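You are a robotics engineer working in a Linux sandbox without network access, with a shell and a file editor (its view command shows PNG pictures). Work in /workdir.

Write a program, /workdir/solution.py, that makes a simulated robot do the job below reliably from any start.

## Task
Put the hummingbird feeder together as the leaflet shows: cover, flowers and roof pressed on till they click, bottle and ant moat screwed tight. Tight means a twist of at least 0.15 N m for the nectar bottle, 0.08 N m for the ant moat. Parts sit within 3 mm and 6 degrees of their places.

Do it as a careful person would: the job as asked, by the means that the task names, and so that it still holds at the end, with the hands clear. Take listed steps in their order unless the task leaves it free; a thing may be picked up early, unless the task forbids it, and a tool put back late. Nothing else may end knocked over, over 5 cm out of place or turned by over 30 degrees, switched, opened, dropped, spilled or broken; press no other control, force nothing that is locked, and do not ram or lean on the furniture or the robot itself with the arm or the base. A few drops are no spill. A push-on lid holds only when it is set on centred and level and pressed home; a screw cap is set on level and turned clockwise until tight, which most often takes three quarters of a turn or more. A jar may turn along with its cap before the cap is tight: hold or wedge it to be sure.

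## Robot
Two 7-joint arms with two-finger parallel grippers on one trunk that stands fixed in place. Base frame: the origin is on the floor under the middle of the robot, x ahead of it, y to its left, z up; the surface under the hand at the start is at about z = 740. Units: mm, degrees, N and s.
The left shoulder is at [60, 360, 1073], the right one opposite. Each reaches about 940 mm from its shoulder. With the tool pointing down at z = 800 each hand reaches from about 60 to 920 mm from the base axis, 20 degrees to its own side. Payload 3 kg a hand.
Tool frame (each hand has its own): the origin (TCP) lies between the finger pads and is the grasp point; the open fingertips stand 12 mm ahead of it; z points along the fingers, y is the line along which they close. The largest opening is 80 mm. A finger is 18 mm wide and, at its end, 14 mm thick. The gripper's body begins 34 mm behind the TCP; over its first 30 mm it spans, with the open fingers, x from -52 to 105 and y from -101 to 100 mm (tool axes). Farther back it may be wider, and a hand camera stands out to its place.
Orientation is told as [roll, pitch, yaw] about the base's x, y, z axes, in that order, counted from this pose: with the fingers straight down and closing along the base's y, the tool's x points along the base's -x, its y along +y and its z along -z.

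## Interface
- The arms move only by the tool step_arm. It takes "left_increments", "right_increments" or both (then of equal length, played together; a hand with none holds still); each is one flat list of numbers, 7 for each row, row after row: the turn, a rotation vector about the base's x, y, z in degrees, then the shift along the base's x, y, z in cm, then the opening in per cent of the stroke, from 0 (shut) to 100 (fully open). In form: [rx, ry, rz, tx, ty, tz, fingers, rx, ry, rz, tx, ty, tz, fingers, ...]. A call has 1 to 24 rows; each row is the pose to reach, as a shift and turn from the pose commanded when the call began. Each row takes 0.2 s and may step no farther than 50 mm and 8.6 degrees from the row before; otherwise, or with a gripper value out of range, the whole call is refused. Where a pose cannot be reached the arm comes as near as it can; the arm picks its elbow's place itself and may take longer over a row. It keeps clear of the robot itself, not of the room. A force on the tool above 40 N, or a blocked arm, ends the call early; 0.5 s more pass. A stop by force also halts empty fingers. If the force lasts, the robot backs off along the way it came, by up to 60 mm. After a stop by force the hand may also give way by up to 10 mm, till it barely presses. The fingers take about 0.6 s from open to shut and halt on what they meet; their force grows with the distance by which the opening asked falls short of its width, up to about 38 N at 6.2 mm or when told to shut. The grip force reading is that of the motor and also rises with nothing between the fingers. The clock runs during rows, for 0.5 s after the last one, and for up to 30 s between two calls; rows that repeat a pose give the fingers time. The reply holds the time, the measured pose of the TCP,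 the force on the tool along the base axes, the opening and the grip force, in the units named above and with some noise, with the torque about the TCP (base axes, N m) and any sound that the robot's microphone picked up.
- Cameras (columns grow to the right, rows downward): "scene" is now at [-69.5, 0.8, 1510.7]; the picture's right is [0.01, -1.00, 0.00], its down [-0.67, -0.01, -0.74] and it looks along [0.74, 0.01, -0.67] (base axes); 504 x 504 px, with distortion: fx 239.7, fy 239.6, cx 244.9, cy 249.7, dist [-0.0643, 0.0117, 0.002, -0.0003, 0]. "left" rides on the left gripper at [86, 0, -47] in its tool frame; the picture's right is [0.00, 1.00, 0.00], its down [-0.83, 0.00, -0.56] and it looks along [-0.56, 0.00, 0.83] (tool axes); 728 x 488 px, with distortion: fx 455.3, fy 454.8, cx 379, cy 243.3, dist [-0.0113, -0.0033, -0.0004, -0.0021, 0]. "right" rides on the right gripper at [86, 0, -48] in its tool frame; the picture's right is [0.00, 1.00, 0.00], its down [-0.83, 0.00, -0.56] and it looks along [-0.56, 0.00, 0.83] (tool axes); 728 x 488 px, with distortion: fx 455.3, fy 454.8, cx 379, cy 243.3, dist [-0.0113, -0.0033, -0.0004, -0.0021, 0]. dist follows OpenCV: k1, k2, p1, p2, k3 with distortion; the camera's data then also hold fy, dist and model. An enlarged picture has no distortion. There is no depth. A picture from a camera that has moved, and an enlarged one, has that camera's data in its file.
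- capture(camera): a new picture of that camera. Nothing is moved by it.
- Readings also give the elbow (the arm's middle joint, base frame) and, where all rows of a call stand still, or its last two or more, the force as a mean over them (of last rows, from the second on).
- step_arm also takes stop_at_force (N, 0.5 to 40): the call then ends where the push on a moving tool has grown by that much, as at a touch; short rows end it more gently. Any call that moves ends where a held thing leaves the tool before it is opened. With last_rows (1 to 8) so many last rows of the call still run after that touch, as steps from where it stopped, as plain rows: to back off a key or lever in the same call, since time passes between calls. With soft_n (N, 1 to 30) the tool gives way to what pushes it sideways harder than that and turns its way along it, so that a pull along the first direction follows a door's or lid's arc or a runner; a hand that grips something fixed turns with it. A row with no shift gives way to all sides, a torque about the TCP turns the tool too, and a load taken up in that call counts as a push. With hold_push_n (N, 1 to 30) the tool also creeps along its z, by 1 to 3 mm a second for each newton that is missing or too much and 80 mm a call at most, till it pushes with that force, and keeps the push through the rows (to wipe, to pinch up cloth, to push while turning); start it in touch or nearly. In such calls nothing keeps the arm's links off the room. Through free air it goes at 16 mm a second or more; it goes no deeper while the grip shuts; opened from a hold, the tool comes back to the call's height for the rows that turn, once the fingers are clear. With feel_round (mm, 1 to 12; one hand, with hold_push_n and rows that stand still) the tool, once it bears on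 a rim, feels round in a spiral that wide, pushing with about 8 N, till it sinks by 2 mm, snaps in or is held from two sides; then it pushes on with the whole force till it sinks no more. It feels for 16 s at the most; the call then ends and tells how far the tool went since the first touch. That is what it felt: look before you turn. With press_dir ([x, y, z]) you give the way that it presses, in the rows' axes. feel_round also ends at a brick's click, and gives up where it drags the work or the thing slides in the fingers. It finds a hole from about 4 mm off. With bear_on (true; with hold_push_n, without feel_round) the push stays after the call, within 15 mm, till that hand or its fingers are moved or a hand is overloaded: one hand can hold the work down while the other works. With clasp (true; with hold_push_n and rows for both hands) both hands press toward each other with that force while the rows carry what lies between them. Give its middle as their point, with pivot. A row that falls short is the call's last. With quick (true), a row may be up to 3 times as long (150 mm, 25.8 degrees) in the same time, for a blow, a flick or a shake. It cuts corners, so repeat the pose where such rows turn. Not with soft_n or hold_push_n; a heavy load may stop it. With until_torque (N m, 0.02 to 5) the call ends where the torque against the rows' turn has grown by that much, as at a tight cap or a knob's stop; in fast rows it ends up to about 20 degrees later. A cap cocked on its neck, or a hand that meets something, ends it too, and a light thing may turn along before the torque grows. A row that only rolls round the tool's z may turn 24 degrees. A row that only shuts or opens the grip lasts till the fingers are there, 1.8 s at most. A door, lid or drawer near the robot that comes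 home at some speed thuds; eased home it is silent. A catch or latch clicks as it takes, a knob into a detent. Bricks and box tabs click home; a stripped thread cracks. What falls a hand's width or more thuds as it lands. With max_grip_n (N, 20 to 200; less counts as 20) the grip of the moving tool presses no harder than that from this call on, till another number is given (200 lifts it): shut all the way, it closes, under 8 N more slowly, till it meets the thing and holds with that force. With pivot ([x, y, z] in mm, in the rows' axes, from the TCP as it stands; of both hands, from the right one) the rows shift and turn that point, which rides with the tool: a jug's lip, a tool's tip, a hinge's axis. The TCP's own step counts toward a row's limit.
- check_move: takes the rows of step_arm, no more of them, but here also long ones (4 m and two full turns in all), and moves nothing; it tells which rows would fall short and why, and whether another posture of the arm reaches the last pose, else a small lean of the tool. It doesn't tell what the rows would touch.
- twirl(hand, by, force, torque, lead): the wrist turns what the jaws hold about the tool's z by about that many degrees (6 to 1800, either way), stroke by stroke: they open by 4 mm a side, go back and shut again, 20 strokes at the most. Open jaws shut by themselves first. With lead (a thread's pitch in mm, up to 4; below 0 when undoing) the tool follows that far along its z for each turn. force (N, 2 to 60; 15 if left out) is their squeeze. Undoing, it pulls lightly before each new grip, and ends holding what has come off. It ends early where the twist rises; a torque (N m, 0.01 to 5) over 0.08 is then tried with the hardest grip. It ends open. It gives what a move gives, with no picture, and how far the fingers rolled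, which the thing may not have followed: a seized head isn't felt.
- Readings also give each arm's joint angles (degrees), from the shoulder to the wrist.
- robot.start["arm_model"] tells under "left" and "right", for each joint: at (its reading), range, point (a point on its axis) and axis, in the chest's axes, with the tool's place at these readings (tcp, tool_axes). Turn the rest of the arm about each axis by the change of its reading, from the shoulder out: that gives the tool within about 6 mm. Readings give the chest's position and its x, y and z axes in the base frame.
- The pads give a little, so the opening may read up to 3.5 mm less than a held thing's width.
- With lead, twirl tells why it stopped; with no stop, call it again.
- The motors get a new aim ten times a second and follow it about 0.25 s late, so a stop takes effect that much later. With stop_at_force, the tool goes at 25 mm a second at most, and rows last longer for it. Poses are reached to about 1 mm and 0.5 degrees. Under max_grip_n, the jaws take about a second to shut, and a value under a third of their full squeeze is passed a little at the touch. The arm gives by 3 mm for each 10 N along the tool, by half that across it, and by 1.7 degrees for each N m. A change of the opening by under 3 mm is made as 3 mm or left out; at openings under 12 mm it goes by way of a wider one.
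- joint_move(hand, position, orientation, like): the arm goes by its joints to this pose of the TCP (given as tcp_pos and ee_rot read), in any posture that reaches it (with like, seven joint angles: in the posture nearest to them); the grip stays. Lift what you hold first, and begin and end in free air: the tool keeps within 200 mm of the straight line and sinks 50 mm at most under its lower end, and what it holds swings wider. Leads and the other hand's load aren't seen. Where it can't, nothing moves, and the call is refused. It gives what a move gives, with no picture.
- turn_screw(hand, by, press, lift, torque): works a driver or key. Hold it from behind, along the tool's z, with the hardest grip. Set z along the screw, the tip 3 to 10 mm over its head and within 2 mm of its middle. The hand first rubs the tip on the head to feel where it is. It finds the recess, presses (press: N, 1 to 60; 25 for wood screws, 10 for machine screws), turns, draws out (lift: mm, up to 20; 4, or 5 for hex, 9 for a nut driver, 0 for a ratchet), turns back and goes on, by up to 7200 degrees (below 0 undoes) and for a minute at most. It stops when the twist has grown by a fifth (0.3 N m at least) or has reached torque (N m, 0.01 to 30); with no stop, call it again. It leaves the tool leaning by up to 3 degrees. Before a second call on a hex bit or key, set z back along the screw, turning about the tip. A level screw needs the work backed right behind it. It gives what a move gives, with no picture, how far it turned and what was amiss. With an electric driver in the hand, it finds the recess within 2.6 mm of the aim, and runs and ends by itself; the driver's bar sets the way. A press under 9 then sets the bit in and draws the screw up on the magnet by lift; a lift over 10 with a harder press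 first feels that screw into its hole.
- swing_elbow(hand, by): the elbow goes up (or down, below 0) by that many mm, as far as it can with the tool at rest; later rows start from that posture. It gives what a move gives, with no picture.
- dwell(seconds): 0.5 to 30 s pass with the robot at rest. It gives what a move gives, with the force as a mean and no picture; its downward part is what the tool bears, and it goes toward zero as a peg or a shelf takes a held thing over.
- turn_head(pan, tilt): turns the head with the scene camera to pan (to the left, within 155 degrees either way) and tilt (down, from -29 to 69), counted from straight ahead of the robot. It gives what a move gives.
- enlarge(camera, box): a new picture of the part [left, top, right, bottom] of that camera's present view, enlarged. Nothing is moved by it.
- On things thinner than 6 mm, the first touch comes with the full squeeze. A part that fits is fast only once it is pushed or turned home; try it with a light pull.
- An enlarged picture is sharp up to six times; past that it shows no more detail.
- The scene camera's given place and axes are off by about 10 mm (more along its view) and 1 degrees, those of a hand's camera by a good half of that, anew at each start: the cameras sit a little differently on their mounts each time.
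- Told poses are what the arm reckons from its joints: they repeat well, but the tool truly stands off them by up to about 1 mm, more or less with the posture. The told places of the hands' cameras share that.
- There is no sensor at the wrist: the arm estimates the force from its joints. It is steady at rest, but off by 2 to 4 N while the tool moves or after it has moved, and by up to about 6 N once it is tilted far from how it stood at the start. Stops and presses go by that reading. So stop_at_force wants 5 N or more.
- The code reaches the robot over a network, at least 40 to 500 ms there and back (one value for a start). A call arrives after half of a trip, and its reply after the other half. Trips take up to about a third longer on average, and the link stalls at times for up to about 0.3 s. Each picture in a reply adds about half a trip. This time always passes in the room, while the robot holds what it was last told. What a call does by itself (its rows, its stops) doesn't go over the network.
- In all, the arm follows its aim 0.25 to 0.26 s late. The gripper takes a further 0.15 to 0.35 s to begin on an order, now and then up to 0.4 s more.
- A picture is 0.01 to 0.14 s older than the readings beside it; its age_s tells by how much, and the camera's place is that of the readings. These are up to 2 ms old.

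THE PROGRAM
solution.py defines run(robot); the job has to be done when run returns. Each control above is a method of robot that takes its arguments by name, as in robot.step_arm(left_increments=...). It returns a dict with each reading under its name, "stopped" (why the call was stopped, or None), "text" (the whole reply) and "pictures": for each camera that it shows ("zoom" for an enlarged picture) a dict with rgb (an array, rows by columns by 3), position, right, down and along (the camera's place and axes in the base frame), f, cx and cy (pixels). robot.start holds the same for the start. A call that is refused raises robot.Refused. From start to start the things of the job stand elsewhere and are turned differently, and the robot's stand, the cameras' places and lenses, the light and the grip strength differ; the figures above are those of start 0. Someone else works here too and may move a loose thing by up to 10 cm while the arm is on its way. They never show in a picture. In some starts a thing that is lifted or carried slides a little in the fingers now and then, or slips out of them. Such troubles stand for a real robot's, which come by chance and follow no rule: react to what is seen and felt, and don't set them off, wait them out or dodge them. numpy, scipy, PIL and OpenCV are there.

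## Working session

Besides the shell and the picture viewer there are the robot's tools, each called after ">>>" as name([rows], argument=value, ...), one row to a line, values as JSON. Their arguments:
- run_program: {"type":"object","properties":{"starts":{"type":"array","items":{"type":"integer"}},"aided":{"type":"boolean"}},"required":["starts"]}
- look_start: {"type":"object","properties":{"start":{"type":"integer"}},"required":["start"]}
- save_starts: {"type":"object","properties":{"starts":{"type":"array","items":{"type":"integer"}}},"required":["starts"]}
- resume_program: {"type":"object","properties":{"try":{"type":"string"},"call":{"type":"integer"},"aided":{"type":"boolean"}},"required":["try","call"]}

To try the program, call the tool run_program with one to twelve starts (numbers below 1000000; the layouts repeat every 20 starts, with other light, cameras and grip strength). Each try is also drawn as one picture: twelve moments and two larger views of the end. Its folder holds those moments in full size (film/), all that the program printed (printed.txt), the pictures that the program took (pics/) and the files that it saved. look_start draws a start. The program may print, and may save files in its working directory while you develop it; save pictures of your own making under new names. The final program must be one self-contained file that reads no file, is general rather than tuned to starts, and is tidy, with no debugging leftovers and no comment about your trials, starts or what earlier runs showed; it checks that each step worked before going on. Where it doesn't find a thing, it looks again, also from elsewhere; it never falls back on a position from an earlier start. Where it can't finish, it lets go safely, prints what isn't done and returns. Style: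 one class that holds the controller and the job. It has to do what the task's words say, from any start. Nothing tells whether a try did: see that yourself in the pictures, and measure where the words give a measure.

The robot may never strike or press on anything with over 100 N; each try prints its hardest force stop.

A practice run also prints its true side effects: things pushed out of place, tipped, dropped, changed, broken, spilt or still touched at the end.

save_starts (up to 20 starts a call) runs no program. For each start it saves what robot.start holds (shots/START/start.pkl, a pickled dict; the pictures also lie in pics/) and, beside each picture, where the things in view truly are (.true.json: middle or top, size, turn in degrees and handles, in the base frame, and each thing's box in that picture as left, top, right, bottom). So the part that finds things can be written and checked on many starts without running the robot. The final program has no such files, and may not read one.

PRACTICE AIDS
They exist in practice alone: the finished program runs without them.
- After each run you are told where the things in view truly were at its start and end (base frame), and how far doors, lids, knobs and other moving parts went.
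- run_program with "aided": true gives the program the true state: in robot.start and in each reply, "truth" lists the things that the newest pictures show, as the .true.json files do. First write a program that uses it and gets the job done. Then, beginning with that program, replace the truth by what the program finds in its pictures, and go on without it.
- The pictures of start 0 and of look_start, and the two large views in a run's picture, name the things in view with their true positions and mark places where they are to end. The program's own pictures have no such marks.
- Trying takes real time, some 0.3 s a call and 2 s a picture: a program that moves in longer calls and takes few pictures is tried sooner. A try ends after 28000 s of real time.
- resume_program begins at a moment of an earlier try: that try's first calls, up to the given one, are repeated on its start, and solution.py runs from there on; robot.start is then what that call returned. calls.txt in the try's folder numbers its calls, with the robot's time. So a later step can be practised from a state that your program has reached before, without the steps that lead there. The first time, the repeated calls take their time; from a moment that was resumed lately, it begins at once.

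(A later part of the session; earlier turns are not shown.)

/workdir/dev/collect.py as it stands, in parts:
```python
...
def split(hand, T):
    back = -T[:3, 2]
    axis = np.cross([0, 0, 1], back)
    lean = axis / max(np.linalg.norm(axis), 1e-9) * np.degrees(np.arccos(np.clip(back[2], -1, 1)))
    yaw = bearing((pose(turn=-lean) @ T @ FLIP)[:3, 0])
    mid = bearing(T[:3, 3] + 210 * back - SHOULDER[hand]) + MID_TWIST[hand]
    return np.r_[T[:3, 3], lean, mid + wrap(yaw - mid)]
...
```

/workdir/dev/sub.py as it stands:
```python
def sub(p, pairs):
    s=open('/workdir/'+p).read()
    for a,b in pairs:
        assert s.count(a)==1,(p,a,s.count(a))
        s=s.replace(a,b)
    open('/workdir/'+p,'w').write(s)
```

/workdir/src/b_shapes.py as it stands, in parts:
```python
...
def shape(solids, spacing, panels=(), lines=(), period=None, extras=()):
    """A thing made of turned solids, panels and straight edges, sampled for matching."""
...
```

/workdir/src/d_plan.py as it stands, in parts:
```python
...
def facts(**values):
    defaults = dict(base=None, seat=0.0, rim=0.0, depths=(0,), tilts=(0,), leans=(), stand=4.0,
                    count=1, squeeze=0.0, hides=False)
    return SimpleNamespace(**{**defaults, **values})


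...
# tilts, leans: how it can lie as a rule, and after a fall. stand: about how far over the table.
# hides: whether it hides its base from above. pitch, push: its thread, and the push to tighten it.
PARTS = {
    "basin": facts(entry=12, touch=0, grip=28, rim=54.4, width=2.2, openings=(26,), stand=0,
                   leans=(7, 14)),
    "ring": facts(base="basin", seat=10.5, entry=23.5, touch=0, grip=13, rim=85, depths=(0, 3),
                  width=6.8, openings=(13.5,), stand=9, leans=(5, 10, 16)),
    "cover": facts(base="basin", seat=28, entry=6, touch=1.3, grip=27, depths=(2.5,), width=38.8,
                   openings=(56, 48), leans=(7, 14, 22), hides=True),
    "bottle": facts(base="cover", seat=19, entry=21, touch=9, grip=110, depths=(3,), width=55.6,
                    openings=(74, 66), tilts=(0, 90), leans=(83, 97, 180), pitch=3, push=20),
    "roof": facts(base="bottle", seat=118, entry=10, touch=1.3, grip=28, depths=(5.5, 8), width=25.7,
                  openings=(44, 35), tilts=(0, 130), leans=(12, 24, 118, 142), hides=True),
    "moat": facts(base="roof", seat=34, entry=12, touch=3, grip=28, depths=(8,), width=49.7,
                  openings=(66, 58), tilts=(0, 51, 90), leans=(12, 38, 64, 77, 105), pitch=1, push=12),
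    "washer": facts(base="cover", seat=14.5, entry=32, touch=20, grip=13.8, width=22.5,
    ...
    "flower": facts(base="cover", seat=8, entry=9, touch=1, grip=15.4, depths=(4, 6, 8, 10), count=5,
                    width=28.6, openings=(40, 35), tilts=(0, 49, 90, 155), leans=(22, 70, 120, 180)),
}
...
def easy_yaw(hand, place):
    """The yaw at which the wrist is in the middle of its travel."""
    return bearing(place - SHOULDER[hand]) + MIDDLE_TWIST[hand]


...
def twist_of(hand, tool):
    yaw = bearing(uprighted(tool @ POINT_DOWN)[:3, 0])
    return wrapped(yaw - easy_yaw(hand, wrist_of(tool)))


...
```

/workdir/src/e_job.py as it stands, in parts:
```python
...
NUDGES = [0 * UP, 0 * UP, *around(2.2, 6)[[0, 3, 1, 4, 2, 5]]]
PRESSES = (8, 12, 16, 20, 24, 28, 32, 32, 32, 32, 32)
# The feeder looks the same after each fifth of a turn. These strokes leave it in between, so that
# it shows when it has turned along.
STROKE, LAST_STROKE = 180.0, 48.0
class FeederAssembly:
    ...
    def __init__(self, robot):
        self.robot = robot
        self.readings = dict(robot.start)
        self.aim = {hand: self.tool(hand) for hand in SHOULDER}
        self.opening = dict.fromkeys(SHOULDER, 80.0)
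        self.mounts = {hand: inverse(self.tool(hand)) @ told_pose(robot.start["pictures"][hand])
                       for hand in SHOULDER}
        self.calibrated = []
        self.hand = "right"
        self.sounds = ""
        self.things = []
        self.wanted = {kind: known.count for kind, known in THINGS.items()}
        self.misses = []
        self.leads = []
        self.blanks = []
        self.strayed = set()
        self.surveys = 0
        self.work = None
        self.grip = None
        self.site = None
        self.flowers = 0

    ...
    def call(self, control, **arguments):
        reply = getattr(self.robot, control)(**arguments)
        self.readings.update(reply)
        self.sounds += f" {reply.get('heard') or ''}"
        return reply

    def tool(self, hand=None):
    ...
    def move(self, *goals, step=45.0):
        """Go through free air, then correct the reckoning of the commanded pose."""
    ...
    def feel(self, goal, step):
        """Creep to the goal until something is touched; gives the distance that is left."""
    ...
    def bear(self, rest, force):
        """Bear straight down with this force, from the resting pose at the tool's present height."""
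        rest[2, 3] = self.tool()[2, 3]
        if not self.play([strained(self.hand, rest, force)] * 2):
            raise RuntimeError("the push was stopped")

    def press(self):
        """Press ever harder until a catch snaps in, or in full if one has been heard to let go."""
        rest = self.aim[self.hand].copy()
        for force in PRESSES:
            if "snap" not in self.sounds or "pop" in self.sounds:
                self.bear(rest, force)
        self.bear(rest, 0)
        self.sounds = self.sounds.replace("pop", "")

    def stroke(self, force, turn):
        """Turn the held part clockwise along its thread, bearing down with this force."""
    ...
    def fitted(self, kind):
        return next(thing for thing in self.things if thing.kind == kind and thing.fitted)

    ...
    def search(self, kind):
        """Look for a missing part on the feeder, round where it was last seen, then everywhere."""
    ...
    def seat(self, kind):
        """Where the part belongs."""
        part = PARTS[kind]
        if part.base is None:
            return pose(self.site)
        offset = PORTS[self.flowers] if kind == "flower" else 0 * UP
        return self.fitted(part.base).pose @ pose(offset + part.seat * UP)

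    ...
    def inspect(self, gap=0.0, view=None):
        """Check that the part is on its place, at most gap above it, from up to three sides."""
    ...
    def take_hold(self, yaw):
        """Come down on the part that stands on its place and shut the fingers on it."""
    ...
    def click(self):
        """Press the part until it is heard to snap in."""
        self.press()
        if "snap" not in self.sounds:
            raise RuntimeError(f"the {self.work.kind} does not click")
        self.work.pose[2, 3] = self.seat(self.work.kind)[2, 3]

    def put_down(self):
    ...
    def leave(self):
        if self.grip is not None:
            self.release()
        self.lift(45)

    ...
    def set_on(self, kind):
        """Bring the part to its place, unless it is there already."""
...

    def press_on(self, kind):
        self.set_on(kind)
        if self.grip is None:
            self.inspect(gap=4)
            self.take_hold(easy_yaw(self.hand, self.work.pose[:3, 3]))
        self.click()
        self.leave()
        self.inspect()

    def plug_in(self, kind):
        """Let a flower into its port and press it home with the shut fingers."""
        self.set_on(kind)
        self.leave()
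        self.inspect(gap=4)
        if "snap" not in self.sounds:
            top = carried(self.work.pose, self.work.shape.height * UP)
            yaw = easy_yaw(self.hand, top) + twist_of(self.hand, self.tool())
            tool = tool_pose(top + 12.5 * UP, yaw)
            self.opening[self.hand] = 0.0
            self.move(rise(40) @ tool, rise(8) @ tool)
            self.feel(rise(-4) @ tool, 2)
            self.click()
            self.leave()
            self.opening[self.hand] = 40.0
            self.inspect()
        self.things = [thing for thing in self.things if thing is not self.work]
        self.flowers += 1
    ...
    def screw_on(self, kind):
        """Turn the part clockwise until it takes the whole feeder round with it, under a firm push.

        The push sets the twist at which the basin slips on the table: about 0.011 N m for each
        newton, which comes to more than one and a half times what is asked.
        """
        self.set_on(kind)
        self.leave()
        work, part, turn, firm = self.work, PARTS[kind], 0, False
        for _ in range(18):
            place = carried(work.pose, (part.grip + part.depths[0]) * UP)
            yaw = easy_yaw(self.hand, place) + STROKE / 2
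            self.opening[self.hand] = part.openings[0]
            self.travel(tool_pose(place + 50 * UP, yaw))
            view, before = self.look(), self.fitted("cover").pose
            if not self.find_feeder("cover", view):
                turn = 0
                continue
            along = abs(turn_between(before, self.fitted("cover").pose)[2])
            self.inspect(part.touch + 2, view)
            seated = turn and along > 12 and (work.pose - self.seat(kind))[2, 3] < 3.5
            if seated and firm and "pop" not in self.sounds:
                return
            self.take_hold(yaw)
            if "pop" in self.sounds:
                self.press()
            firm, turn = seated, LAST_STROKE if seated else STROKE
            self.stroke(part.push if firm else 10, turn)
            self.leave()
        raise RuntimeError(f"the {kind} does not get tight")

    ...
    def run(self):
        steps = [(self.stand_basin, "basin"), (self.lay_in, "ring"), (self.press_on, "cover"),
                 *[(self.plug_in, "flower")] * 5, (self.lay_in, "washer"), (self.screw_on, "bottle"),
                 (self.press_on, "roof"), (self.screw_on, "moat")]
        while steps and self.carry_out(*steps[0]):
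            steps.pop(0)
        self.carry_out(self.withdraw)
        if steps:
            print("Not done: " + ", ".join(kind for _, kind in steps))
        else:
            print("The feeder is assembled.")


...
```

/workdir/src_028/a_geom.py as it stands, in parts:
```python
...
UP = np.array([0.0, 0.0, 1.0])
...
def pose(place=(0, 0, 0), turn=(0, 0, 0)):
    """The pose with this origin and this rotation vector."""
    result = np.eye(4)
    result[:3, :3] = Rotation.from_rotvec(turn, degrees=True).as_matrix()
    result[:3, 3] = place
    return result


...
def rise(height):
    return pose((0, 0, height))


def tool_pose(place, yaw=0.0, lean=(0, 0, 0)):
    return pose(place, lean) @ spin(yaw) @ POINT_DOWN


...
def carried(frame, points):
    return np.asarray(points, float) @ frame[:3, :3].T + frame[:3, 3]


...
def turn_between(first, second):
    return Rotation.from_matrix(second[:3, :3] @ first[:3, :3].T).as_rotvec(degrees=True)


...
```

```bash
cd /workdir && sed -n 300,361p src/c_vision.py; sed -n 296,320p src/e_job.py; sed -n 1,45p dev/debug.py | cut -c1-260; cat dev/sum.sh dev/f.sh
```

```text
        chosen = thinned(len(points), 180)
        moved = points[chosen, None] - anchor + shifts[likely]
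        normals = normals_of(view, moved, tangents[chosen, None])
        pixels = project(view, moved)[0]
        doubled = np.stack([normals[..., 0] ** 2 - normals[..., 1] ** 2, 2 * normals.prod(-1)], -1)
        seen = sample(view.free, pixels, cv2.INTER_NEAREST).sum(0) + 0.15 * len(chosen)
        score[likely] = (sample(field, pixels) * doubled).sum((0, 2)) / seen * (0.3 + tint[likely])
    return scores


def recognise(model, view, frames, shifts, step, slack, others=(), axes=None, tries=4):
    """The best fit to the view that grows out of the most promising frames and shifts."""
    scores = scan(model, view, frames, shifts, step, others)
    best = None
    for k in np.argsort(-scores.max(1))[:tries]:
        thing = placed(model, pose(shifts[scores[k].argmax()]) @ frames[k])
        fit(thing, [view], slack, others, axes, reach=1.2 * step)
        thing.merit = merit(thing, view, others)
        if best is None or thing.merit > best.merit:
            best = thing
    return best


def peaks(scores, places, apart, count):
    """The best places that lie this far apart."""
    scores, found = scores.copy(), []
    while len(found) < count and scores.max() > 0:
        found.append(places[scores.argmax()])
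        scores[length(places - found[-1]) < apart] = 0
    return found


def candidates(kind, view, level, tilts, count, others):
    """The likeliest poses of this kind of thing anywhere in the view."""
    model = body(kind, np.eye(4))
    step = np.clip(model.shape.radius / 12, 3, 9)
    grid = np.stack(np.meshgrid(np.arange(200, 1050, step), np.arange(-650, 900, step), [0.0]), -1)
    grid = grid[sample(view.free, project(view, grid + level * UP)[0], cv2.INTER_NEAREST) > 0]
    if not len(grid):
        return []
    frames = rests(kind, level, tilts[:1]) + rests(kind, level, tilts[1:2])[::3]
    unexplained = copy(view)
    unexplained.colours = {name: image.copy() for name, image in view.colours.items()}
    for other in others:
        if other.kind not in FURNISHINGS and exposure(other, view):
            for solid in other.shape.solids:
                rims = np.vstack([around(radius, 16, height) for radius, height in solid.outline])
                blank(unexplained.colours[solid.colour], view, carried(other.pose, rims + solid.centre))
    scores = scan(model, unexplained, frames, grid, step).max(0)
    return [recognise(model, view, rests(kind, level, tilts), place + disc(3 * step, step / 2),
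                      step / 2, resting_slack(kind), others, tries=3)
            for place in peaks(scores, grid, min(model.shape.radius, 60), count)]


def resting_slack(kind):
    return [9, 9, 0.1, 0.01, 0.01, 5] if kind in FURNISHINGS else [6, 6, 4, 3, 3, 10]


def uprighted(frame):
    return swivelled(frame, -lean_of(frame[:3, 2]))


            side = [place for place in places if nearer_hand(place) == hand]
            if side:
                self.use(hand)
                views = [self.look_at((np.min(side, 0) + np.max(side, 0)) / 2, 300, 0)]
                self.review(views, [thing for thing in self.things
                                    if nearer_hand(middle(thing)) == hand], 28.0)
                self.discover(views, 0.55)

    def search(self, kind):
        """Look for a missing part on the feeder, round where it was last seen, then everywhere."""
        places = [middle(lead) * [1, 1, 0] + TABLE * UP for lead in self.leads if lead.kind == kind]
        self.leads = [lead for lead in self.leads if lead.kind != kind]
        if places and self.missing(kind):
            self.strayed.add(kind)
        near = PARTS[kind].base and places and length(places[-1] - self.site) < 130
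        for twist in (None, -70, 70):
            if self.missing(kind) and near:
                self.search_feeder(kind, twist)
        for place, twist in product(places[::-1][:2], (None, -90, 90)):
            if self.missing(kind):
                self.use(nearer_hand(place))
                self.discover([self.look_at(place, 240, twist)], 0.6)
        for twist in (-70, 70):
            if self.missing(kind) and PARTS[kind].base and not near and (places or not self.loose(kind)):
                self.search_feeder(kind, twist)


# ---- development logging
import time as _time, pickle as _pickle, traceback as _tb, functools as _ft, os as _os
np.set_printoptions(suppress=True, linewidth=220, precision=1)
_LOG = open('log.txt', 'w'); _S = SimpleNamespace(job=None, n=0, calls=0, view=None, depth=0, truth=[], t0=_time.process_time())
_os.makedirs('v', exist_ok=True)
_NAME = {'basin': 'feeder basin', 'ring': 'perch ring', 'washer': 'neck washer', 'cover': 'feeder cover', 'crown': 'feeder cover', 'flower': 'feeder flower', 'bottle': 'nectar bottle', 'roof': 'copper roof', 'moat': 'ant moat'}
_H = {'basin': 34, 'ring': 11, 'washer': 5, 'cover': 36, 'crown': 36, 'flower': 24, 'bottle': 128, 'roof': 46, 'moat': 62}
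def _log(*a):
    print('%6.1f c%d' % (_S.job.readings['time'], _S.calls), ' ' * _S.depth, *a, file=_LOG, flush=True)
def _desc(t):
    s = '%s %s T%.1f y%.0f m%.2f' % (t.kind, t.pose[:3, 3], tilt_of(t.pose), bearing(t.pose[:3, 0]), t.merit)
    c = [o for o in _S.truth if o['name'] == _NAME.get(t.kind)]
    if c:
        p = carried(t.pose, UP * _H[t.kind] / 2); o = min(c, key=lambda o: length(p - o['centre']))
        s += ' ERR %s trueT%d y%d' % (p - o['centre'], o['tilt'], o['yaw'])
    return s
def _flush():
    if _S.view is None: return
    v, rgb, n = _S.view; _S.view = None
    im = rgb.copy(); im[v.free == 0] //= 2
    for t in _S.job.things:
        px = project(v, middle(t))[0]
        if not (-300 < px[0] < 1000 and -300 < px[1] < 800): continue
        for x, y in project(v, contour(t, v, _S.job.around_of(t) if t.kind in PARTS else [])[0])[0]:
            if 0 < x < 728 and 0 < y < 488: cv2.circle(im, (int(x * 8), int(y * 8)), 5, (0, 255, 0) if t is not _S.job.work else (0, 255, 255), -1, cv2.LINE_AA, 3)
    cv2.putText(im, str(n), (5, 22), 0, .8, (255, 255, 255), 2)
    cv2.imwrite('v/%03d.jpg' % n, im[..., ::-1], [1, 88])
def _state(j):
    cp = lambda t: dict(kind=t.kind, work=t is j.work, pose=t.pose.copy(), fitted=t.fitted, merit=t.merit)
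    return dict(things=[cp(t) for t in j.things], leads=[cp(t) for t in j.leads], **{k: _pickle.loads(_pickle.dumps(v)) for k, v in vars(j).items() if k not in ('robot', 'readings', 'things', 'work', 'leads', 'carry_out')})
_call = FeederAssembly.call
def _call2(self, control, **kw):
    _flush()
    r = _call(self, control, **kw); _S.calls += 1; h = self.hand
    t = r.get('truth')
    if t: _S.truth = t['things'] if isinstance(t, dict) else t
    if t and self.grip is not None and control == 'step_arm':
        w = self.work; c = [o for o in _S.truth if o['name'] == _NAME[w.kind]]; tool = self.tool()
        if c:
            o = min(c, key=lambda o: length(tool[:3, 3] - o['centre'])); p = carried(inverse(tool), o['centre'])
            if getattr(_S, 'w', None) is not w or length(p - _S.p) > 1.6 or abs(o['tilt'] - _S.tl) > 1.5:
                _log('INHAND', w.kind, 'true', p, 'believed', carried(inverse(self.grip), UP * _H[w.kind] / 2), 'tilt', o['tilt'], 'slant%.0f z%.0f' % (slant_of(tool), tool[2, 3])); _S.w, _S.p, _S.tl = w, p, o['tilt']
    _S.reply = r
#!/bin/bash
# dev/sum.sh NNN : short summary of each try of a run
for d in /workdir/runs/$1_start*; do echo "## $(basename $d): $(tail -1 $d/log.txt | cut -c1-14) $(grep -o 'cpu[0-9]*' $d/log.txt | tail -1) $(tail -1 $d/printed.txt | cut -c1-80)"
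grep -E "RAISE|JOINTS|pop|thud|crack|Traceback" $d/log.txt | grep -v "bear " | sed -E "s/ +/ /g; s/RuntimeError//; s/ F \[.* w [0-9.]*//" | cut -c1-130 | head -${2:-8}; done
f () 
{ 
    awk -v a=$2 -v b=$3 '{c=substr($2,2)+0; if(c>=a&&c<=b)print}' runs/$1/log.txt | grep -vE "$4" | sed -E 's/ M \[[^]]*\]//; s/ +/ /g; s/change.*//; s/stop_at_force/saf/' | cut -c1-${5:-170}
}
```

```bash
cd /workdir && . dev/f.sh; grep -n "=====" runs/029_start13/log.txt; f 029_start13 350 440 "LOOK|feeder|measure" 200 | head -120
```

```text
1:   0.0 c0  ===== stand_basin basin
69: 136.4 c47  ===== lay_in ring
90: 174.0 c64  ===== press_on cover
116: 214.3 c87  ===== plug_in flower
143: 256.3 c110  ===== plug_in flower
176: 311.9 c137  ===== plug_in flower
207: 365.8 c164  ===== plug_in flower
235: 411.2 c189  ===== plug_in flower
266: 458.5 c215  ===== lay_in washer
297: 493.1 c237  ===== screw_on bottle
428: 742.0 c357  ===== press_on roof
457: 788.1 c383  ===== screw_on moat
597:1034.3 c512  ===== withdraw
 732.8 c350 INHAND bottle true [-0.8 1.1 49.7] believed [ 0.1 -0.3 48.7] tilt 0 slant0 z900
 732.8 c350 bear 14.0 d [-0.1 -0.3 -0.4] F [0.9, -1.4, 15.5] 
 733.8 c351 bear 20 d [-0. -0.2 0. ] F [1.3, -2.6, 20.3] 
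 735.7 c352 ARM right {} [499.5, 61.0, 899.8] [-0.2, -0.2, 131.8] F [3.0, 0.7, 17.5] w 55.1 []
 736.8 c353 bear 0 d [-0.2 -0.2 -0.1] F [2.9, 0.2, -0.8] 
 737.8 c354 ARM right {} [498.8, 60.1, 899.7] [-0.2, -0.2, 131.3] F [3.2, 0.7, -0.9] w 65.0 []
 742.0 c357 ===== press_on roof
 742.0 c357 plan left roof [790.7 251.6 746. ] T0.0 y0 m0.81 ERR [-0.3 -0.4 -0. ] trueT0 y-92 cost11.6 open44 slant0 pitch0 gz33.5 tw-1
 755.4 c361 observe True roof [791.1 252.5 745.9] T0.0 y0 m0.80 ERR [ 0.1 0.5 -0.1] trueT0 y-92
 755.4 c361 plan left roof [791.1 252.5 745.9] T0.0 y0 m0.80 ERR [ 0.1 0.5 -0.1] trueT0 y-92 cost8.6 open44 slant0 pitch0 gz33.5 tw-1
 757.6 c363 observe True roof [791. 252.5 746.3] T0.0 y-0 m0.83 ERR [-0. 0.5 0.3] trueT0 y-92
 757.6 c363 plan left roof [791. 252.5 746.2] T0.0 y-0 m0.83 ERR [0. 0.5 0.2] trueT0 y-92 cost8.6 open44 slant0 pitch0 gz33.5 tw-1
 762.1 c365 ARM left {'saf': 7} [791.0, 251.8, 779.4] [0.1, -0.1, -54.1] F [0.4, 0.4, 1.4] w 43.9 []
 763.9 c366 ARM left {} [791.0, 251.7, 779.4] [0.0, -0.1, -53.6] F [0.3, 0.1, 1.4] w 24.8 []
 765.5 c367 INHAND roof true [-0.3 -0. 10.1] believed [ 0.6 0. 10.2] tilt 0 slant0 z809
 768.9 c368 INHAND roof true [-0.6 -0.1 11.8] believed [ 0.6 0. 10.2] tilt 0 slant0 z993
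 768.9 c369 held True m0.85 roof [498.8 61. 958. ] T0.4 y-27 m0.83 ERR [-0.2 0.1 -0. ] trueT0 y-122 
 776.0 c372 ARM left {'saf': 7} [498.8, 59.3, 940.8] [0.1, -0.1, -80.9] F [-0.5, 0.2, 3.9] w 24.8 []
 776.0 c372 delivered roof [498.8 59.7 906. ] T0.3 y-27 m0.83 ERR [-0.3 0.8 -0. ] trueT0 y-123 over seat [ 0.5 -0.6 0.8]
 777.0 c373 bear 8 d [ 0.3 -0.1 -0.2] F [0.3, -0.5, 5.8] 
 778.1 c374 bear 12 d [ 0.2 -0. -0.1] F [-0.3, -0.4, 9.9] 
 779.2 c375 bear 16 d [ 0.4 -0. 0. ] F [-0.7, 0.0, 13.7] 
 780.2 c376 bear 20 d [ 0.3 -0.3 -0.1] F [-0.1, 0.5, 17.6] 
 781.3 c377 bear 24 d [ 0.4 -0.3 -0.1] F [-0.4, -0.3, 21.5] 
 782.4 c378 ARM left {} [498.6, 59.5, 939.0] [0.2, 0.0, -80.9] F [-1.5, -0.2, 24.0] w 24.8 ['heard: snap']
 782.4 c378 bear 28 d [ 0.3 -0.2 -1.3] F [-1.5, -0.2, 24.0] snap
 783.5 c379 bear 0 d [ 0.2 -0.2 0. ] F [-0.4, 0.1, 1.4] 
 784.8 c380 ARM left {} [498.5, 59.6, 939.0] [0.1, 0.2, -80.9] F [-0.1, 0.0, 0.4] w 34.6 []
 788.1 c383 ===== screw_on moat
 788.1 c383 plan right moat [ 709.8 -335.1 744.9] T0.0 y0 m0.80 ERR [-0.2 -0.1 0.9] trueT0 y-90 cost8.8 open66 slant0 pitch0 gz36.0 tw7
 795.8 c386 observe True moat [ 710. -334.9 745. ] T0.0 y-0 m0.72 ERR [0. 0.1 1. ] trueT0 y-90
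 795.8 c386 observe True flower tray [ 710.3 -232.3 740.5] T0.0 y-0 m0.68
 795.8 c386 plan right moat [ 710. -334.9 745. ] T0.0 y-0 m0.72 ERR [0. 0.1 1. ] trueT0 y-90 cost5.8 open66 slant0 pitch0 gz36.0 tw7
 798.4 c388 observe True moat [ 709.8 -335.2 744.5] T0.0 y-0 m0.72 ERR [-0.2 -0.2 0.5] trueT0 y-90
 798.4 c388 plan right moat [ 709.9 -335. 744.7] T0.0 y-0 m0.72 ERR [-0.1 -0. 0.7] trueT0 y-90 cost5.8 open66 slant0 pitch0 gz36.0 tw7
 803.3 c390 ARM right {'saf': 7} [710.1, -334.8, 780.4] [0.1, -0.1, 54.1] F [0.5, 1.4, 3.5] w 66.0 []
 805.0 c391 ARM right {} [710.1, -334.8, 780.6] [0.1, -0.1, 54.1] F [0.6, 1.6, 3.6] w 48.8 []
 806.7 c392 INHAND moat true [-0.1 -0.2 6.2] believed [0.3 0. 4.9] tilt 0 slant0 z811
 810.2 c394 held True m0.77 moat [497.9 60.1 995.4] T0.2 y33 m0.72 ERR [-1. 0. 0.4] trueT0 y-53 
 815.6 c397 ARM right {'saf': 7} [498.7, 59.8, 986.0] [-0.2, 0.0, 86.5] F [1.8, 1.6, 0.6] w 48.5 ['stopped in row 7 (right hand): touch']
 817.2 c398 ARM right {'saf': 7} [498.3, 59.6, 985.4] [-0.2, 0.0, 86.5] F [1.8, 2.3, 0.3] w 48.5 ['stopped in row 4 (right hand): touch']
 817.2 c399 held True m0.80 moat [498.5 59.4 948.8] T0.2 y33 m0.72 ERR [-0.6 -0.5 -0.2] trueT0 y-53 
 820.2 c402 held True m0.79 moat [498.9 59.5 996.9] T0.4 y33 m0.72 ERR [ 0. -0.6 0.9] trueT0 y-53 
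 825.5 c405 ARM right {'saf': 7} [499.0, 59.9, 985.6] [-0.1, 0.0, 86.5] F [2.5, -0.1, -0.2] w 48.5 ['stopped in row 7 (right hand): touch']
 827.5 c406 ARM right {'saf': 7} [498.5, 59.3, 978.8] [-0.1, 0.2, 86.1] F [1.7, -0.5, -0.5] w 48.5 ['stopped in row 7 (right hand): touch']
 827.5 c406 delivered moat [498.7 59.2 942.4] T0.1 y32 m0.72 ERR [-0.3 0.2 0.4] trueT0 y-53 over seat [-0.1 -0.7 3.3]
 828.6 c407 ARM right {} [498.5, 59.4, 978.9] [-0.1, 0.2, 86.1] F [2.1, 0.5, -0.2] w 58.4 []
 839.7 c412 ARM right {'saf': 7} [499.5, 60.0, 977.5] [0.2, 0.1, 178.8] F [0.5, 0.9, 0.3] w 66.3 []
 841.4 c413 ARM right {} [499.7, 60.0, 977.8] [-0.2, 0.1, 178.8] F [0.6, 0.6, 0.4] w 48.8 []
 842.5 c414 INHAND moat true [-0.5 1. 4.8] believed [-0.6 0.1 5.1] tilt 0 slant0 z978
 842.5 c414 bear 7.0 d [0.3 0. 0. ] F [1.3, -0.2, 8.2] 
 843.5 c415 bear 10 d [0.5 0.1 0. ] F [1.8, 1.3, 9.7] 
 848.4 c416 INHAND moat true [-2. -0.6 4.4] believed [-0.6 0.1 5.1] tilt 0 slant0 z977
 848.4 c416 ARM right {} [498.0, 61.4, 977.4] [-0.1, 0.2, 7.0] F [-0.5, 2.3, 10.1] w 48.8 []
 849.3 c417 ARM right {} [498.2, 61.4, 977.4] [0.0, 0.1, -1.0] F [-1.8, 4.0, 9.7] w 48.8 []
 850.4 c418 bear 0 d [-0.5 0.6 0.2] F [-2.3, 3.1, 0.7] 
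 851.6 c419 ARM right {} [499.0, 60.2, 977.6] [0.1, 0.1, -1.4] F [-1.4, 2.3, 0.2] w 58.7 []
 865.7 c425 ARM right {'saf': 7} [500.4, 61.4, 977.9] [0.2, 0.2, 178.9] F [1.2, 1.2, 2.2] w 65.7 []
 867.5 c426 ARM right {} [500.6, 61.1, 978.2] [0.1, 0.2, 178.5] F [1.9, 0.9, 2.5] w 48.8 []
 868.5 c427 INHAND moat true [-0.6 0.9 5.2] believed [ 0.2 -0.1 5.2] tilt 0 slant0 z978
 868.5 c427 bear 7.0 d [-0.2 -0.3 0. ] F [3.7, 1.4, 6.5] 
 869.6 c428 bear 10 d [-0.2 -0.3 0. ] F [3.2, 0.9, 10.5] 
 874.5 c429 ARM right {} [498.9, 61.2, 977.4] [0.0, 0.0, 7.1] F [-0.1, -0.4, 10.6] w 48.8 []
 875.3 c430 ARM right {} [498.9, 61.4, 977.3] [0.1, -0.1, -1.4] F [-0.3, -0.1, 8.9] w 48.8 []
 876.4 c431 INHAND moat true [-0.9 -1.1 5.5] believed [ 0.2 -0.1 5.2] tilt 0 slant0 z978
 876.4 c431 bear 0 d [-0.7 -0.1 0.2] F [0.1, 1.4, -0.1] 
 877.6 c432 ARM right {} [500.3, 61.0, 977.5] [0.1, 0.1, -1.4] F [1.2, 0.6, -0.2] w 58.7 []
 891.6 c438 ARM right {'saf': 7} [501.8, 60.9, 977.9] [0.0, 0.1, 178.4] F [1.7, 0.7, -0.4] w 65.7 []
 893.4 c439 ARM right {} [501.9, 60.8, 977.5] [0.0, 0.1, 178.8] F [1.7, 1.3, -0.5] w 48.8 []
 894.5 c440 INHAND moat true [-0.9 0.8 5.5] believed [-0.5 -0.6 5.1] tilt 0 slant0 z978
 894.5 c440 bear 7.0 d [ 0.5 -0.6 0. ] F [2.6, 0.5, 6.3] 
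```

```bash
cd /workdir && cat runs/037*/printed.txt | cut -c1-200; . dev/f.sh; f 029_start13 440 512 "LOOK|INHAND" 150 | head -90
```

```text
bear 20 [470.6, 180.2, 938.7] [2.0, 1.5, 16.1] snap [('basi', 740.0), ('cove', 768.0), ('bott', 787.0), ('roof', 905.0)]
bear 0 [470.8, 180.2, 938.7] [2.5, 0.4, 0.4]  [('basi', 740.0), ('cove', 768.0), ('bott', 787.0), ('roof', 905.0)]
f6 (3, 0) M[-0.07, 0.22, -0.05] [473.3, 180.0, 939.0] [-0.4, 0.6, 6.9]  [('basi', 740.0), ('cove', 768.0), ('bott', 787.0), ('roof', 905.0)]
f6 (-3, 0) M[-0.15, 0.09, -0.03] [468.2, 180.7, 938.8] [3.7, 2.4, 4.4]  [('basi', 740.0), ('cove', 768.0), ('bott', 787.0), ('roof', 905.0)]
f10 (3, 0) M[-0.13, 0.1, -0.04] [473.0, 179.7, 938.7] [-0.7, 0.0, 8.8]  [('basi', 740.0), ('cove', 768.0), ('bott', 787.0), ('roof', 905.0)]
f10 (-3, 0) M[0.05, 0.11, -0.09] [468.9, 180.5, 938.6] [2.6, 2.4, 7.8]  [('basi', 740.0), ('cove', 768.0), ('bott', 787.0), ('roof', 905.0)]
f13 (3, 0) M[0.11, 0.21, 0.21] [472.6, 179.5, 938.8] [-3.2, -0.6, 12.6]  [('basi', 740.0), ('cove', 768.0), ('bott', 787.0), ('roof', 905.0)]
f13 (-3, 0) M[-0.07, 0.18, 0.06] [469.1, 180.3, 938.7] [4.8, 1.8, 8.6]  [('basi', 740.0), ('cove', 768.0), ('bott', 787.0), ('roof', 905.0)]
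f13 (0, -3) M[-0.1, 0.26, 0.06] [471.0, 177.4, 938.6] [-0.5, 2.8, 12.3] pop [('basi', 740.0), ('cove', 768.0), ('bott', 787.0), ('roof', 905.0)]
 894.5 c440 bear 7.0 d [ 0.5 -0.6 0. ] F [2.6, 0.5, 6.3] 
 895.5 c441 bear 10 d [ 0.5 -0.7 0. ] F [2.2, 1.9, 8.0] 
 900.4 c442 ARM right {} [500.1, 61.8, 977.2] [-0.1, 0.0, 7.2] F [-1.5, -1.7, 10.3] w 48.8 []
 901.2 c443 ARM right {} [500.1, 61.8, 977.2] [0.0, 0.1, -1.2] F [0.7, 2.0, 9.0] w 48.8 []
 902.3 c444 bear 0 d [-0.4 -0.1 -0.1] F [0.5, 3.7, 1.3] 
 903.6 c445 ARM right {} [501.2, 61.1, 977.0] [0.1, 0.1, -1.2] F [1.8, 2.9, 0.2] w 58.7 []
 911.8 c449 feeder True cover [502.8 60.8 768. ] T0.0 y-12 m0.85 ERR [0.8 0.8 0. ] trueT0 y150 merit 0.78
 911.8 c449 feeder True roof [502.8 61.1 905.1] T0.0 y-12 m0.83 ERR [0.8 1.1 0.1] trueT0 y-126 merit 0.89
 911.8 c449 measure True [-0.2 -0. 1.9] moat [502.7 61.1 941. ] T0.7 y-12 m0.81 ERR [ 1. 1.2 -0. ] trueT0 y127
 917.6 c451 ARM right {'saf': 7} [502.5, 61.3, 977.1] [0.1, 0.1, 178.8] F [1.0, 1.0, 1.3] w 65.7 []
 919.4 c452 ARM right {} [502.5, 61.4, 977.3] [0.1, 0.1, 178.8] F [1.2, 1.0, 1.5] w 48.8 []
 920.5 c453 bear 7.0 d [-0.3 0.1 -0.1] F [1.8, 2.3, 8.7] 
 921.5 c454 bear 10 d [-0.3 0.1 0. ] F [1.9, 2.1, 10.7] 
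 926.4 c455 ARM right {} [502.2, 61.1, 976.7] [0.1, 0.0, 6.9] F [-0.6, 1.6, 7.8] w 48.8 []
 927.3 c456 ARM right {} [502.1, 61.3, 976.7] [0.0, -0.1, -1.1] F [-0.7, 0.9, 8.9] w 48.8 []
 928.4 c457 bear 0 d [-0.5 0.3 0.1] F [0.0, 0.9, 0.8] 
 929.6 c458 ARM right {} [502.3, 61.4, 976.8] [0.1, 0.0, -1.6] F [1.0, 1.4, 0.0] w 58.7 []
 937.8 c462 feeder True cover [504.1 60.5 768. ] T0.0 y-11 m0.85 ERR [1.1 0.5 0. ] trueT0 y151 merit 0.78
 937.8 c462 feeder True roof [504. 60.8 905.1] T0.0 y-11 m0.83 ERR [1. 0.8 0.1] trueT0 y-125 merit 0.89
 937.8 c462 measure True [-0.2 0. 1.3] moat [503.8 60.9 940.4] T0.6 y-11 m0.80 ERR [1.1 0.9 0.4] trueT0 y-53
 943.6 c464 ARM right {'saf': 7} [503.8, 60.4, 976.5] [0.0, 0.1, 178.6] F [1.9, -0.5, 1.9] w 65.7 []
 945.4 c465 ARM right {} [503.8, 60.5, 976.7] [0.0, 0.1, 178.6] F [2.1, -0.5, 2.0] w 48.8 []
 946.5 c466 bear 7.0 d [ 0. -0.2 -0.1] F [0.2, -2.0, 9.6] 
 947.5 c467 bear 10 d [-0.1 -0.4 0. ] F [2.3, 0.5, 10.0] 
 952.4 c468 ARM right {} [503.7, 61.4, 976.2] [0.0, -0.3, 6.7] F [2.5, 0.6, 8.0] w 48.8 []
 953.3 c469 ARM right {} [504.0, 61.7, 976.1] [-0.1, 0.0, -1.5] F [-2.4, -1.2, 9.6] w 48.8 []
 954.4 c470 bear 0 d [-0.2 -0.1 -0.2] F [-0.4, 0.1, -0.1] 
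 955.5 c471 ARM right {} [503.8, 60.6, 975.8] [0.0, -0.1, -1.5] F [-0.2, -0.9, 0.0] w 58.7 []
 963.9 c475 feeder True cover [505.7 60.9 768. ] T0.0 y-13 m0.85 ERR [0.7 0.9 0. ] trueT0 y149 merit 0.76
 963.9 c475 feeder True roof [505.8 61.1 905.1] T0.0 y-13 m0.83 ERR [0.8 1.1 0.1] trueT0 y-127 merit 0.88
 963.9 c475 measure True [-0.2 0. 1. ] moat [505.6 61.2 940.1] T0.6 y-13 m0.80 ERR [1. 1.2 0.1] trueT0 y127
 969.8 c477 ARM right {'saf': 7} [505.7, 60.9, 976.0] [0.0, -0.1, 178.6] F [2.5, -0.2, 0.0] w 65.7 []
 971.6 c478 ARM right {} [505.7, 60.7, 976.0] [0.0, -0.1, 178.6] F [2.3, 0.1, 0.1] w 48.8 []
 972.7 c479 bear 7.0 d [-0.2 -0.3 0. ] F [3.0, -1.3, 7.1] 
 973.8 c480 bear 10 d [-0.2 -0.3 0. ] F [2.7, -1.4, 9.0] 
 978.6 c481 ARM right {} [505.2, 62.1, 975.5] [0.0, 0.0, 6.8] F [-1.5, 0.8, 9.8] w 48.8 []
 979.5 c482 ARM right {} [505.9, 61.0, 975.4] [-0.1, -0.2, -1.4] F [2.7, 1.9, 9.6] w 48.8 []
 980.6 c483 bear 0 d [ 0.1 -0.1 0. ] F [2.0, 1.1, 0.8] 
 981.7 c484 ARM right {} [505.9, 61.0, 975.4] [-0.1, -0.2, -1.4] F [1.9, 1.6, 0.7] w 58.7 []
 989.9 c488 feeder True cover [507.9 60.8 768. ] T0.0 y-17 m0.85 ERR [ 0.9 0.8 -0. ] trueT0 y145 merit 0.77
 989.9 c488 feeder True roof [507.9 61.1 905.1] T0.0 y-17 m0.83 ERR [0.9 1.1 0.1] trueT0 y-131 merit 0.90
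 989.9 c488 measure True [-0.2 0.1 0.3] moat [507.7 61.2 939.4] T0.6 y-17 m0.80 ERR [1. 1.2 0.4] trueT0 y-53
 995.8 c490 ARM right {'saf': 7} [507.9, 61.4, 975.3] [-0.2, -0.2, 178.2] F [2.2, 0.2, 2.3] w 65.7 []
 997.6 c491 ARM right {} [507.8, 61.3, 975.1] [0.1, -0.1, 178.2] F [2.1, 1.4, 1.8] w 48.5 []
 998.7 c492 bear 7.0 d [-0.2 0.2 0. ] F [2.7, 0.1, 9.0] 
 999.8 c493 bear 10 d [-0.2 0.2 0. ] F [2.1, -0.6, 12.3] 
1004.7 c494 ARM right {} [507.6, 61.6, 974.5] [0.0, -0.1, 6.8] F [0.9, 1.0, 9.6] w 48.5 []
1005.5 c495 ARM right {} [507.6, 60.9, 974.7] [0.0, -0.1, -1.6] F [0.9, 0.2, 8.7] w 48.5 []
1006.6 c496 bear 0 d [-0.4 -0.3 0.1] F [1.9, 0.7, -0.3] 
1007.9 c497 ARM right {} [507.6, 61.4, 974.8] [0.0, -0.1, -1.6] F [1.8, 0.4, -0.9] w 58.4 []
1016.1 c501 feeder True cover [509.6 61.2 768. ] T0.0 y-36 m0.85 ERR [ 0.6 1.2 -0. ] trueT0 y-19 merit 0.75
1016.1 c501 feeder True roof [509.5 61.5 905. ] T0.0 y-36 m0.83 ERR [0.5 1.4 0. ] trueT0 y59 merit 0.92
1016.1 c501 measure True [-0.1 -0.1 0.2] moat [509.4 61.3 939.3] T0.5 y-36 m0.80 ERR [0.6 1.5 0.3] trueT0 y129
1021.8 c503 ARM right {'saf': 7} [509.8, 61.3, 975.8] [-0.3, 0.1, 178.2] F [1.5, 0.5, -0.3] w 66.3 []
1023.6 c504 ARM right {} [509.7, 61.2, 975.7] [-0.4, 0.1, 178.2] F [1.8, 0.1, -0.3] w 48.2 []
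1024.7 c505 bear 8.399999999999999 d [ 0.2 -0.2 0. ] F [1.8, 0.2, 7.5] 
1025.8 c506 bear 12 d [ 0.2 -0.2 0. ] F [1.8, 0.7, 9.4] 
1027.6 c507 ARM right {} [508.4, 61.7, 974.9] [-0.1, -0.3, 130.5] F [0.4, 1.5, 10.4] w 47.9 []
1028.7 c508 bear 0 d [-0.3 0.5 0. ] F [-0.2, 1.2, 0.5] 
1029.9 c509 ARM right {} [509.3, 61.9, 974.9] [0.0, -0.4, 130.4] F [1.0, 1.5, -0.3] w 58.7 []
1034.3 c512 feeder True cover [508.9 62.5 768. ] T0.0 y-5 m0.85 ERR [-0.1 0.5 0. ] trueT0 y-60 merit 0.81
1034.3 c512 feeder True roof [509. 62.8 905.1] T0.0 y-5 m0.83 ERR [-0. 0.8 0.1] trueT0 y16 merit 0.89
1034.3 c512 measure True [-0.1 -0. 0.2] moat [508.9 62.8 939.3] T0.5 y-5 m0.83 ERR [0.2 0.8 0.3] trueT0 y85
1034.3 c512 ===== withdraw
```

```bash
cd /workdir && cat > dev/mz.py <<'E'
import re,glob,numpy as np
R={}
for d in sorted(glob.glob('runs/02[89]_start*')):
    L=open(d+'/log.txt').read().split('\n'); kind=None; out=[]; snaps={}
    for i,l in enumerate(L):
        m=re.search(r'===== (\w+) ?(\w*)',l)
        if m: kind=m.group(2)
        m=re.search(r'bear ([\d.]+) d .* F \[(.*?)\] M \[(.*?)\] ?(.*)',l)
        if m and 'snap' in m.group(4): snaps.setdefault(kind,[]).append(int(float(m.group(1))))
        if m and kind in('bottle','moat') and float(m.group(1)) in (10,12,20):
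            f=float(m.group(1)); m0=eval(m.group(3))[2]
            arms=[]
            for l2 in L[i+1:i+6]:
                if 'bear' in l2: break
                a=re.search(r'ARM.* F \[(.*?)\] M \[(.*?)\]',l2)
                if a: arms.append((eval(a.group(1)),eval(a.group(2))))
            if arms:
                R.setdefault((kind,f),[]).append((arms[-1][1][2],m0,arms[-1][0][2]))
                if f>10: out.append((kind,arms[-1][1][2],arms[-1][0][2]))
    print(d,snaps,out)
for k,v in R.items(): v=np.array(v); print(k,len(v),v.mean(0).round(3),v.std(0).round(3))
E
python3 dev/mz.py
```

```text
runs/028_start1 {'cover': [16], 'flower': [12]} []
runs/028_start12 {'cover': [20], 'flower': [12, 8, 12, 8], 'roof': [20]} [('bottle', 0.35, 20.7), ('moat', 0.1, 10.6)]
runs/028_start3 {'cover': [20], 'flower': [12]} []
runs/028_start5 {'cover': [20], 'flower': [12, 8, 12]} []
runs/028_start6 {'cover': [16], 'flower': [8, 12], 'roof': [24]} [('bottle', 0.17, 22.8), ('moat', 0.1, 14.9)]
runs/028_start7 {'cover': [20], 'flower': [12, 8, 12]} []
runs/028_start8 {'cover': [16], 'flower': [8, 8, 12, 12]} []
runs/028_start9 {'cover': [20], 'flower': [12, 8, 12, 12, 12], 'roof': [20]} [('bottle', 0.25, 24.1), ('moat', 0.03, 12.3)]
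runs/029_start1 {'cover': [16], 'flower': [12, 12], 'roof': [20]} [('bottle', 0.4, 18.9), ('moat', 0.11, 12.9)]
runs/029_start13 {'cover': [20], 'flower': [8, 8, 12], 'roof': [28]} [('bottle', 0.34, 17.5), ('moat', 0.11, 10.4)]
runs/029_start14 {'cover': [16], 'flower': [12, 8, 8, 8], 'roof': [16]} [('bottle', 0.26, 22.1), ('moat', 0.13, 11.6)]
runs/029_start15 {'cover': [20], 'flower': [12, 12, 12, 12], 'roof': [24]} [('bottle', 0.26, 20.4), ('moat', 0.14, 10.3)]
runs/029_start16 {'cover': [20]} []
runs/029_start18 {'cover': [20], 'flower': [8, 12, 12, 8, 8], 'roof': [24]} [('bottle', 0.23, 23.1), ('moat', 0.11, 13.7)]
runs/029_start19 {'cover': [16], 'flower': [12, 8, 8]} []
runs/029_start3 {'cover': [20], 'flower': [8, 8, 8, 8], 'roof': [20]} [('bottle', 0.33, 20.1), ('moat', 0.17, 11.0)]
runs/029_start5 {'cover': [20], 'flower': [12, 12, 12], 'roof': [20]} [('bottle', -0.05, 18.7), ('moat', -0.02, 12.9)]
runs/029_start7 {'cover': [16], 'flower': [12, 12]} []
('bottle', 10.0) 74 [ 0.031  0.044 10.805] [0.111 0.11  1.784]
('bottle', 20.0) 10 [ 0.254  0.032 20.84 ] [0.12  0.102 2.035]
('moat', 10.0) 70 [5.0000e-03 1.4000e-02 1.0447e+01] [0.102 0.1   1.564]
('moat', 12.0) 10 [ 0.098  0.057 12.06 ] [0.052 0.094 1.468]
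```

```bash
cd /workdir && grep -ho "heard: [^']*" runs/02[5-9]_start*/log.txt | sort | uniq -c; cp -r src src_037; cat > /tmp/ed.py <<'E'
exec(open('dev/sub.py').read())
sub('src/d_plan.py', [
("count=1, squeeze=0.0, hides=False)", "count=1, squeeze=0.0, hides=False)"),
("""# hides: whether it hides its base from above. pitch, push: its thread, and the push to tighten it.
""", """# hides: whether it hides its base from above. pitch, push: its thread, and the push to tighten it.
# crown, straddle: the height at which the fingertips press on it, and the gap between them then.
"""),
("leans=(7, 14, 22), hides=True),", "leans=(7, 14, 22), hides=True, crown=36, straddle=22),"),
("pitch=3, push=20),", "pitch=3, push=19),"),
("leans=(12, 24, 118, 142), hides=True),", "leans=(12, 24, 118, 142), hides=True,\n                  crown=33.7, straddle=13),"),
("pitch=1, push=12),", "pitch=1, push=11),"),
("leans=(22, 70, 120, 180)),", "leans=(22, 70, 120, 180),\n                    crown=24.3, straddle=0),"),
])
sub('src/e_job.py', [
("PRESSES = (8, 12, 16, 20, 24, 28, 32, 32, 32, 32, 32)\n", "PRESSES = (8, 12, 15, 18, 21, 24, 27, 30, 32, 32, 32)\nLIGHT_PUSH = 6.0\n"),
("""        self.sounds = ""
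        self.things = []""", """        self.sounds = ""
        self.popped = False
        self.things = []"""),
("""        self.sounds += f" {reply.get('heard') or ''}"
""", """        self.sounds += f" {reply.get('heard') or ''}"
        self.popped |= "pop" in self.sounds
"""),
('''    def press(self):
        """Press ever harder until a catch snaps in, or in full if one has been heard to let go."""
        rest = self.aim[self.hand].copy()
        for force in PRESSES:
            if "snap" not in self.sounds or "pop" in self.sounds:
                self.bear(rest, force)
        self.bear(rest, 0)
        self.sounds = self.sounds.replace("pop", "")

''', ''),
('''        """Press the part until it is heard to snap in."""
        self.press()
        if "snap" not in self.sounds:
            raise RuntimeError(f"the {self.work.kind} does not click")
        self.work.pose[2, 3] = self.seat(self.work.kind)[2, 3]
''', '''        """Press on the part with the fingertips, ever harder, until it is heard to snap in."""
        work, part = self.work, PARTS[self.work.kind]
        crown = carried(work.pose, part.crown * UP)
        tool = tool_pose(crown + 12.5 * UP, easy_yaw(self.hand, crown) + twist_of(self.hand, self.tool()))
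        self.opening[self.hand] = part.straddle
        self.move(rise(40) @ tool, rise(15 if part.straddle else 8) @ tool)
        self.feel(rise(-3) @ tool, 2)
        rest = self.aim[self.hand].copy()
        for force in PRESSES:
            if "snap" not in self.sounds:
                self.bear(rest, force)
        self.bear(rest, 0)
        self.leave()
        self.opening[self.hand] = 40.0
        if "snap" not in self.sounds:
            raise RuntimeError(f"the {work.kind} does not click")
        work.pose[2, 3] = self.seat(work.kind)[2, 3]
'''),
('''    def press_on(self, kind):
        self.set_on(kind)
        if self.grip is None:
            self.inspect(gap=4)
            self.take_hold(easy_yaw(self.hand, self.work.pose[:3, 3]))
        self.click()
        self.leave()
        self.inspect()

    def plug_in(self, kind):
        """Let a flower into its port and press it home with the shut fingers."""
        self.set_on(kind)
        self.leave()
        self.inspect(gap=4)
        if "snap" not in self.sounds:
            top = carried(self.work.pose, self.work.shape.height * UP)
            yaw = easy_yaw(self.hand, top) + twist_of(self.hand, self.tool())
            tool = tool_pose(top + 12.5 * UP, yaw)
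            self.opening[self.hand] = 0.0
            self.move(rise(40) @ tool, rise(8) @ tool)
            self.feel(rise(-4) @ tool, 2)
            self.click()
            self.leave()
            self.opening[self.hand] = 40.0
            self.inspect()
''', '''    def press_on(self, kind):
        """Let go of the part on its place, so that it can centre itself, and press it home."""
        self.set_on(kind)
        self.leave()
        self.inspect(gap=4)
        if "snap" not in self.sounds:
            self.click()
            self.inspect()

    def plug_in(self, kind):
        """Press a flower into the next port; from then on it counts as a part of the cover."""
        self.press_on(kind)
'''),
('''        The push sets the twist at which the basin slips on the table: about 0.011 N m for each
        newton, which comes to more than one and a half times what is asked.
''', '''        The push sets the twist at which the basin slips on the table: about 0.01 N m for each
        newton, which comes to about one and a half times what is asked. Until the part is seated
        the push is kept light, so that the feeder can follow the hand without straining its catches.
'''),
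("work, part, turn, firm = self.work, PARTS[kind], 0, False", "work, part, turn, firm, push = self.work, PARTS[kind], 0, False, LIGHT_PUSH"),
('''            along = abs(turn_between(before, self.fitted("cover").pose)[2])
            self.inspect(part.touch + 2, view)
            seated = turn and along > 12 and (work.pose - self.seat(kind))[2, 3] < 3.5
            if seated and firm and "pop" not in self.sounds:
                return
            self.take_hold(yaw)
            if "pop" in self.sounds:
                self.press()
            firm, turn = seated, LAST_STROKE if seated else STROKE
            self.stroke(part.push if firm else 10, turn)
''', '''            along = turn and abs(turn_between(before, self.fitted("cover").pose)[2]) > 12
            self.inspect(part.touch + 2, view)
            seated = along and (work.pose - self.seat(kind))[2, 3] < 3.5
            if seated and firm:
                return
            if (along or firm) and not seated:
                push = min(push + 2, part.push)
            self.take_hold(yaw)
            firm, turn = seated, LAST_STROKE if seated else STROKE
            self.stroke(part.push if firm else push, turn)
'''),
('''        if steps:
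            print("Not done: " + ", ".join(kind for _, kind in steps))
        else:
''', '''        if self.popped:
            print("Not done: a part that had clicked in was heard to come loose again.")
        if steps:
            print("Not done: " + ", ".join(kind for _, kind in steps) + ".")
        if not steps and not self.popped:
'''),
])
E
python3 /tmp/ed.py; dev/build.sh; grep -n "take_hold\|\.press(" src/e_job.py; sed -n 45,52p dev/debug.py | cut -c1-200
```

```text
      4 heard: pop
    158 heard: snap
      3 heard: snap, pop
1645 solution.py
577:    def take_hold(self, yaw):
730:            self.take_hold(yaw)
    _S.reply = r
    if control == 'step_arm':
        o = {k: v for k, v in kw.items() if 'incr' not in k}
        extra = [l[:260] for l in r['text'].split('\n') if not l.startswith(('left_', 'right_', 'time', 'chest', 'head', 'left joints', 'right joints', 'stops so', 'truth'))]
        if o or extra or len(kw[h + '_increments']) == 7 or (self.work and self.work.fitted and self.grip is not None and len(kw[h + '_increments']) > 30):
            _log('ARM', h, o, r[h + '_tcp_pos'], r[h + '_ee_rot'], 'F', r[h + '_wrist_force'], 'M', r[h + '_moment'], 'w', r[h + '_grip_width'], [e.replace('the force on the tool changed by as much as
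        j = r[h + '_joint angles']
        if abs(j[6] + 45) > 152 or abs(j[4]) > 150 or j[5] < -20 or j[5] > 168 or j[3] > 168: _log('JOINTS', j)
```

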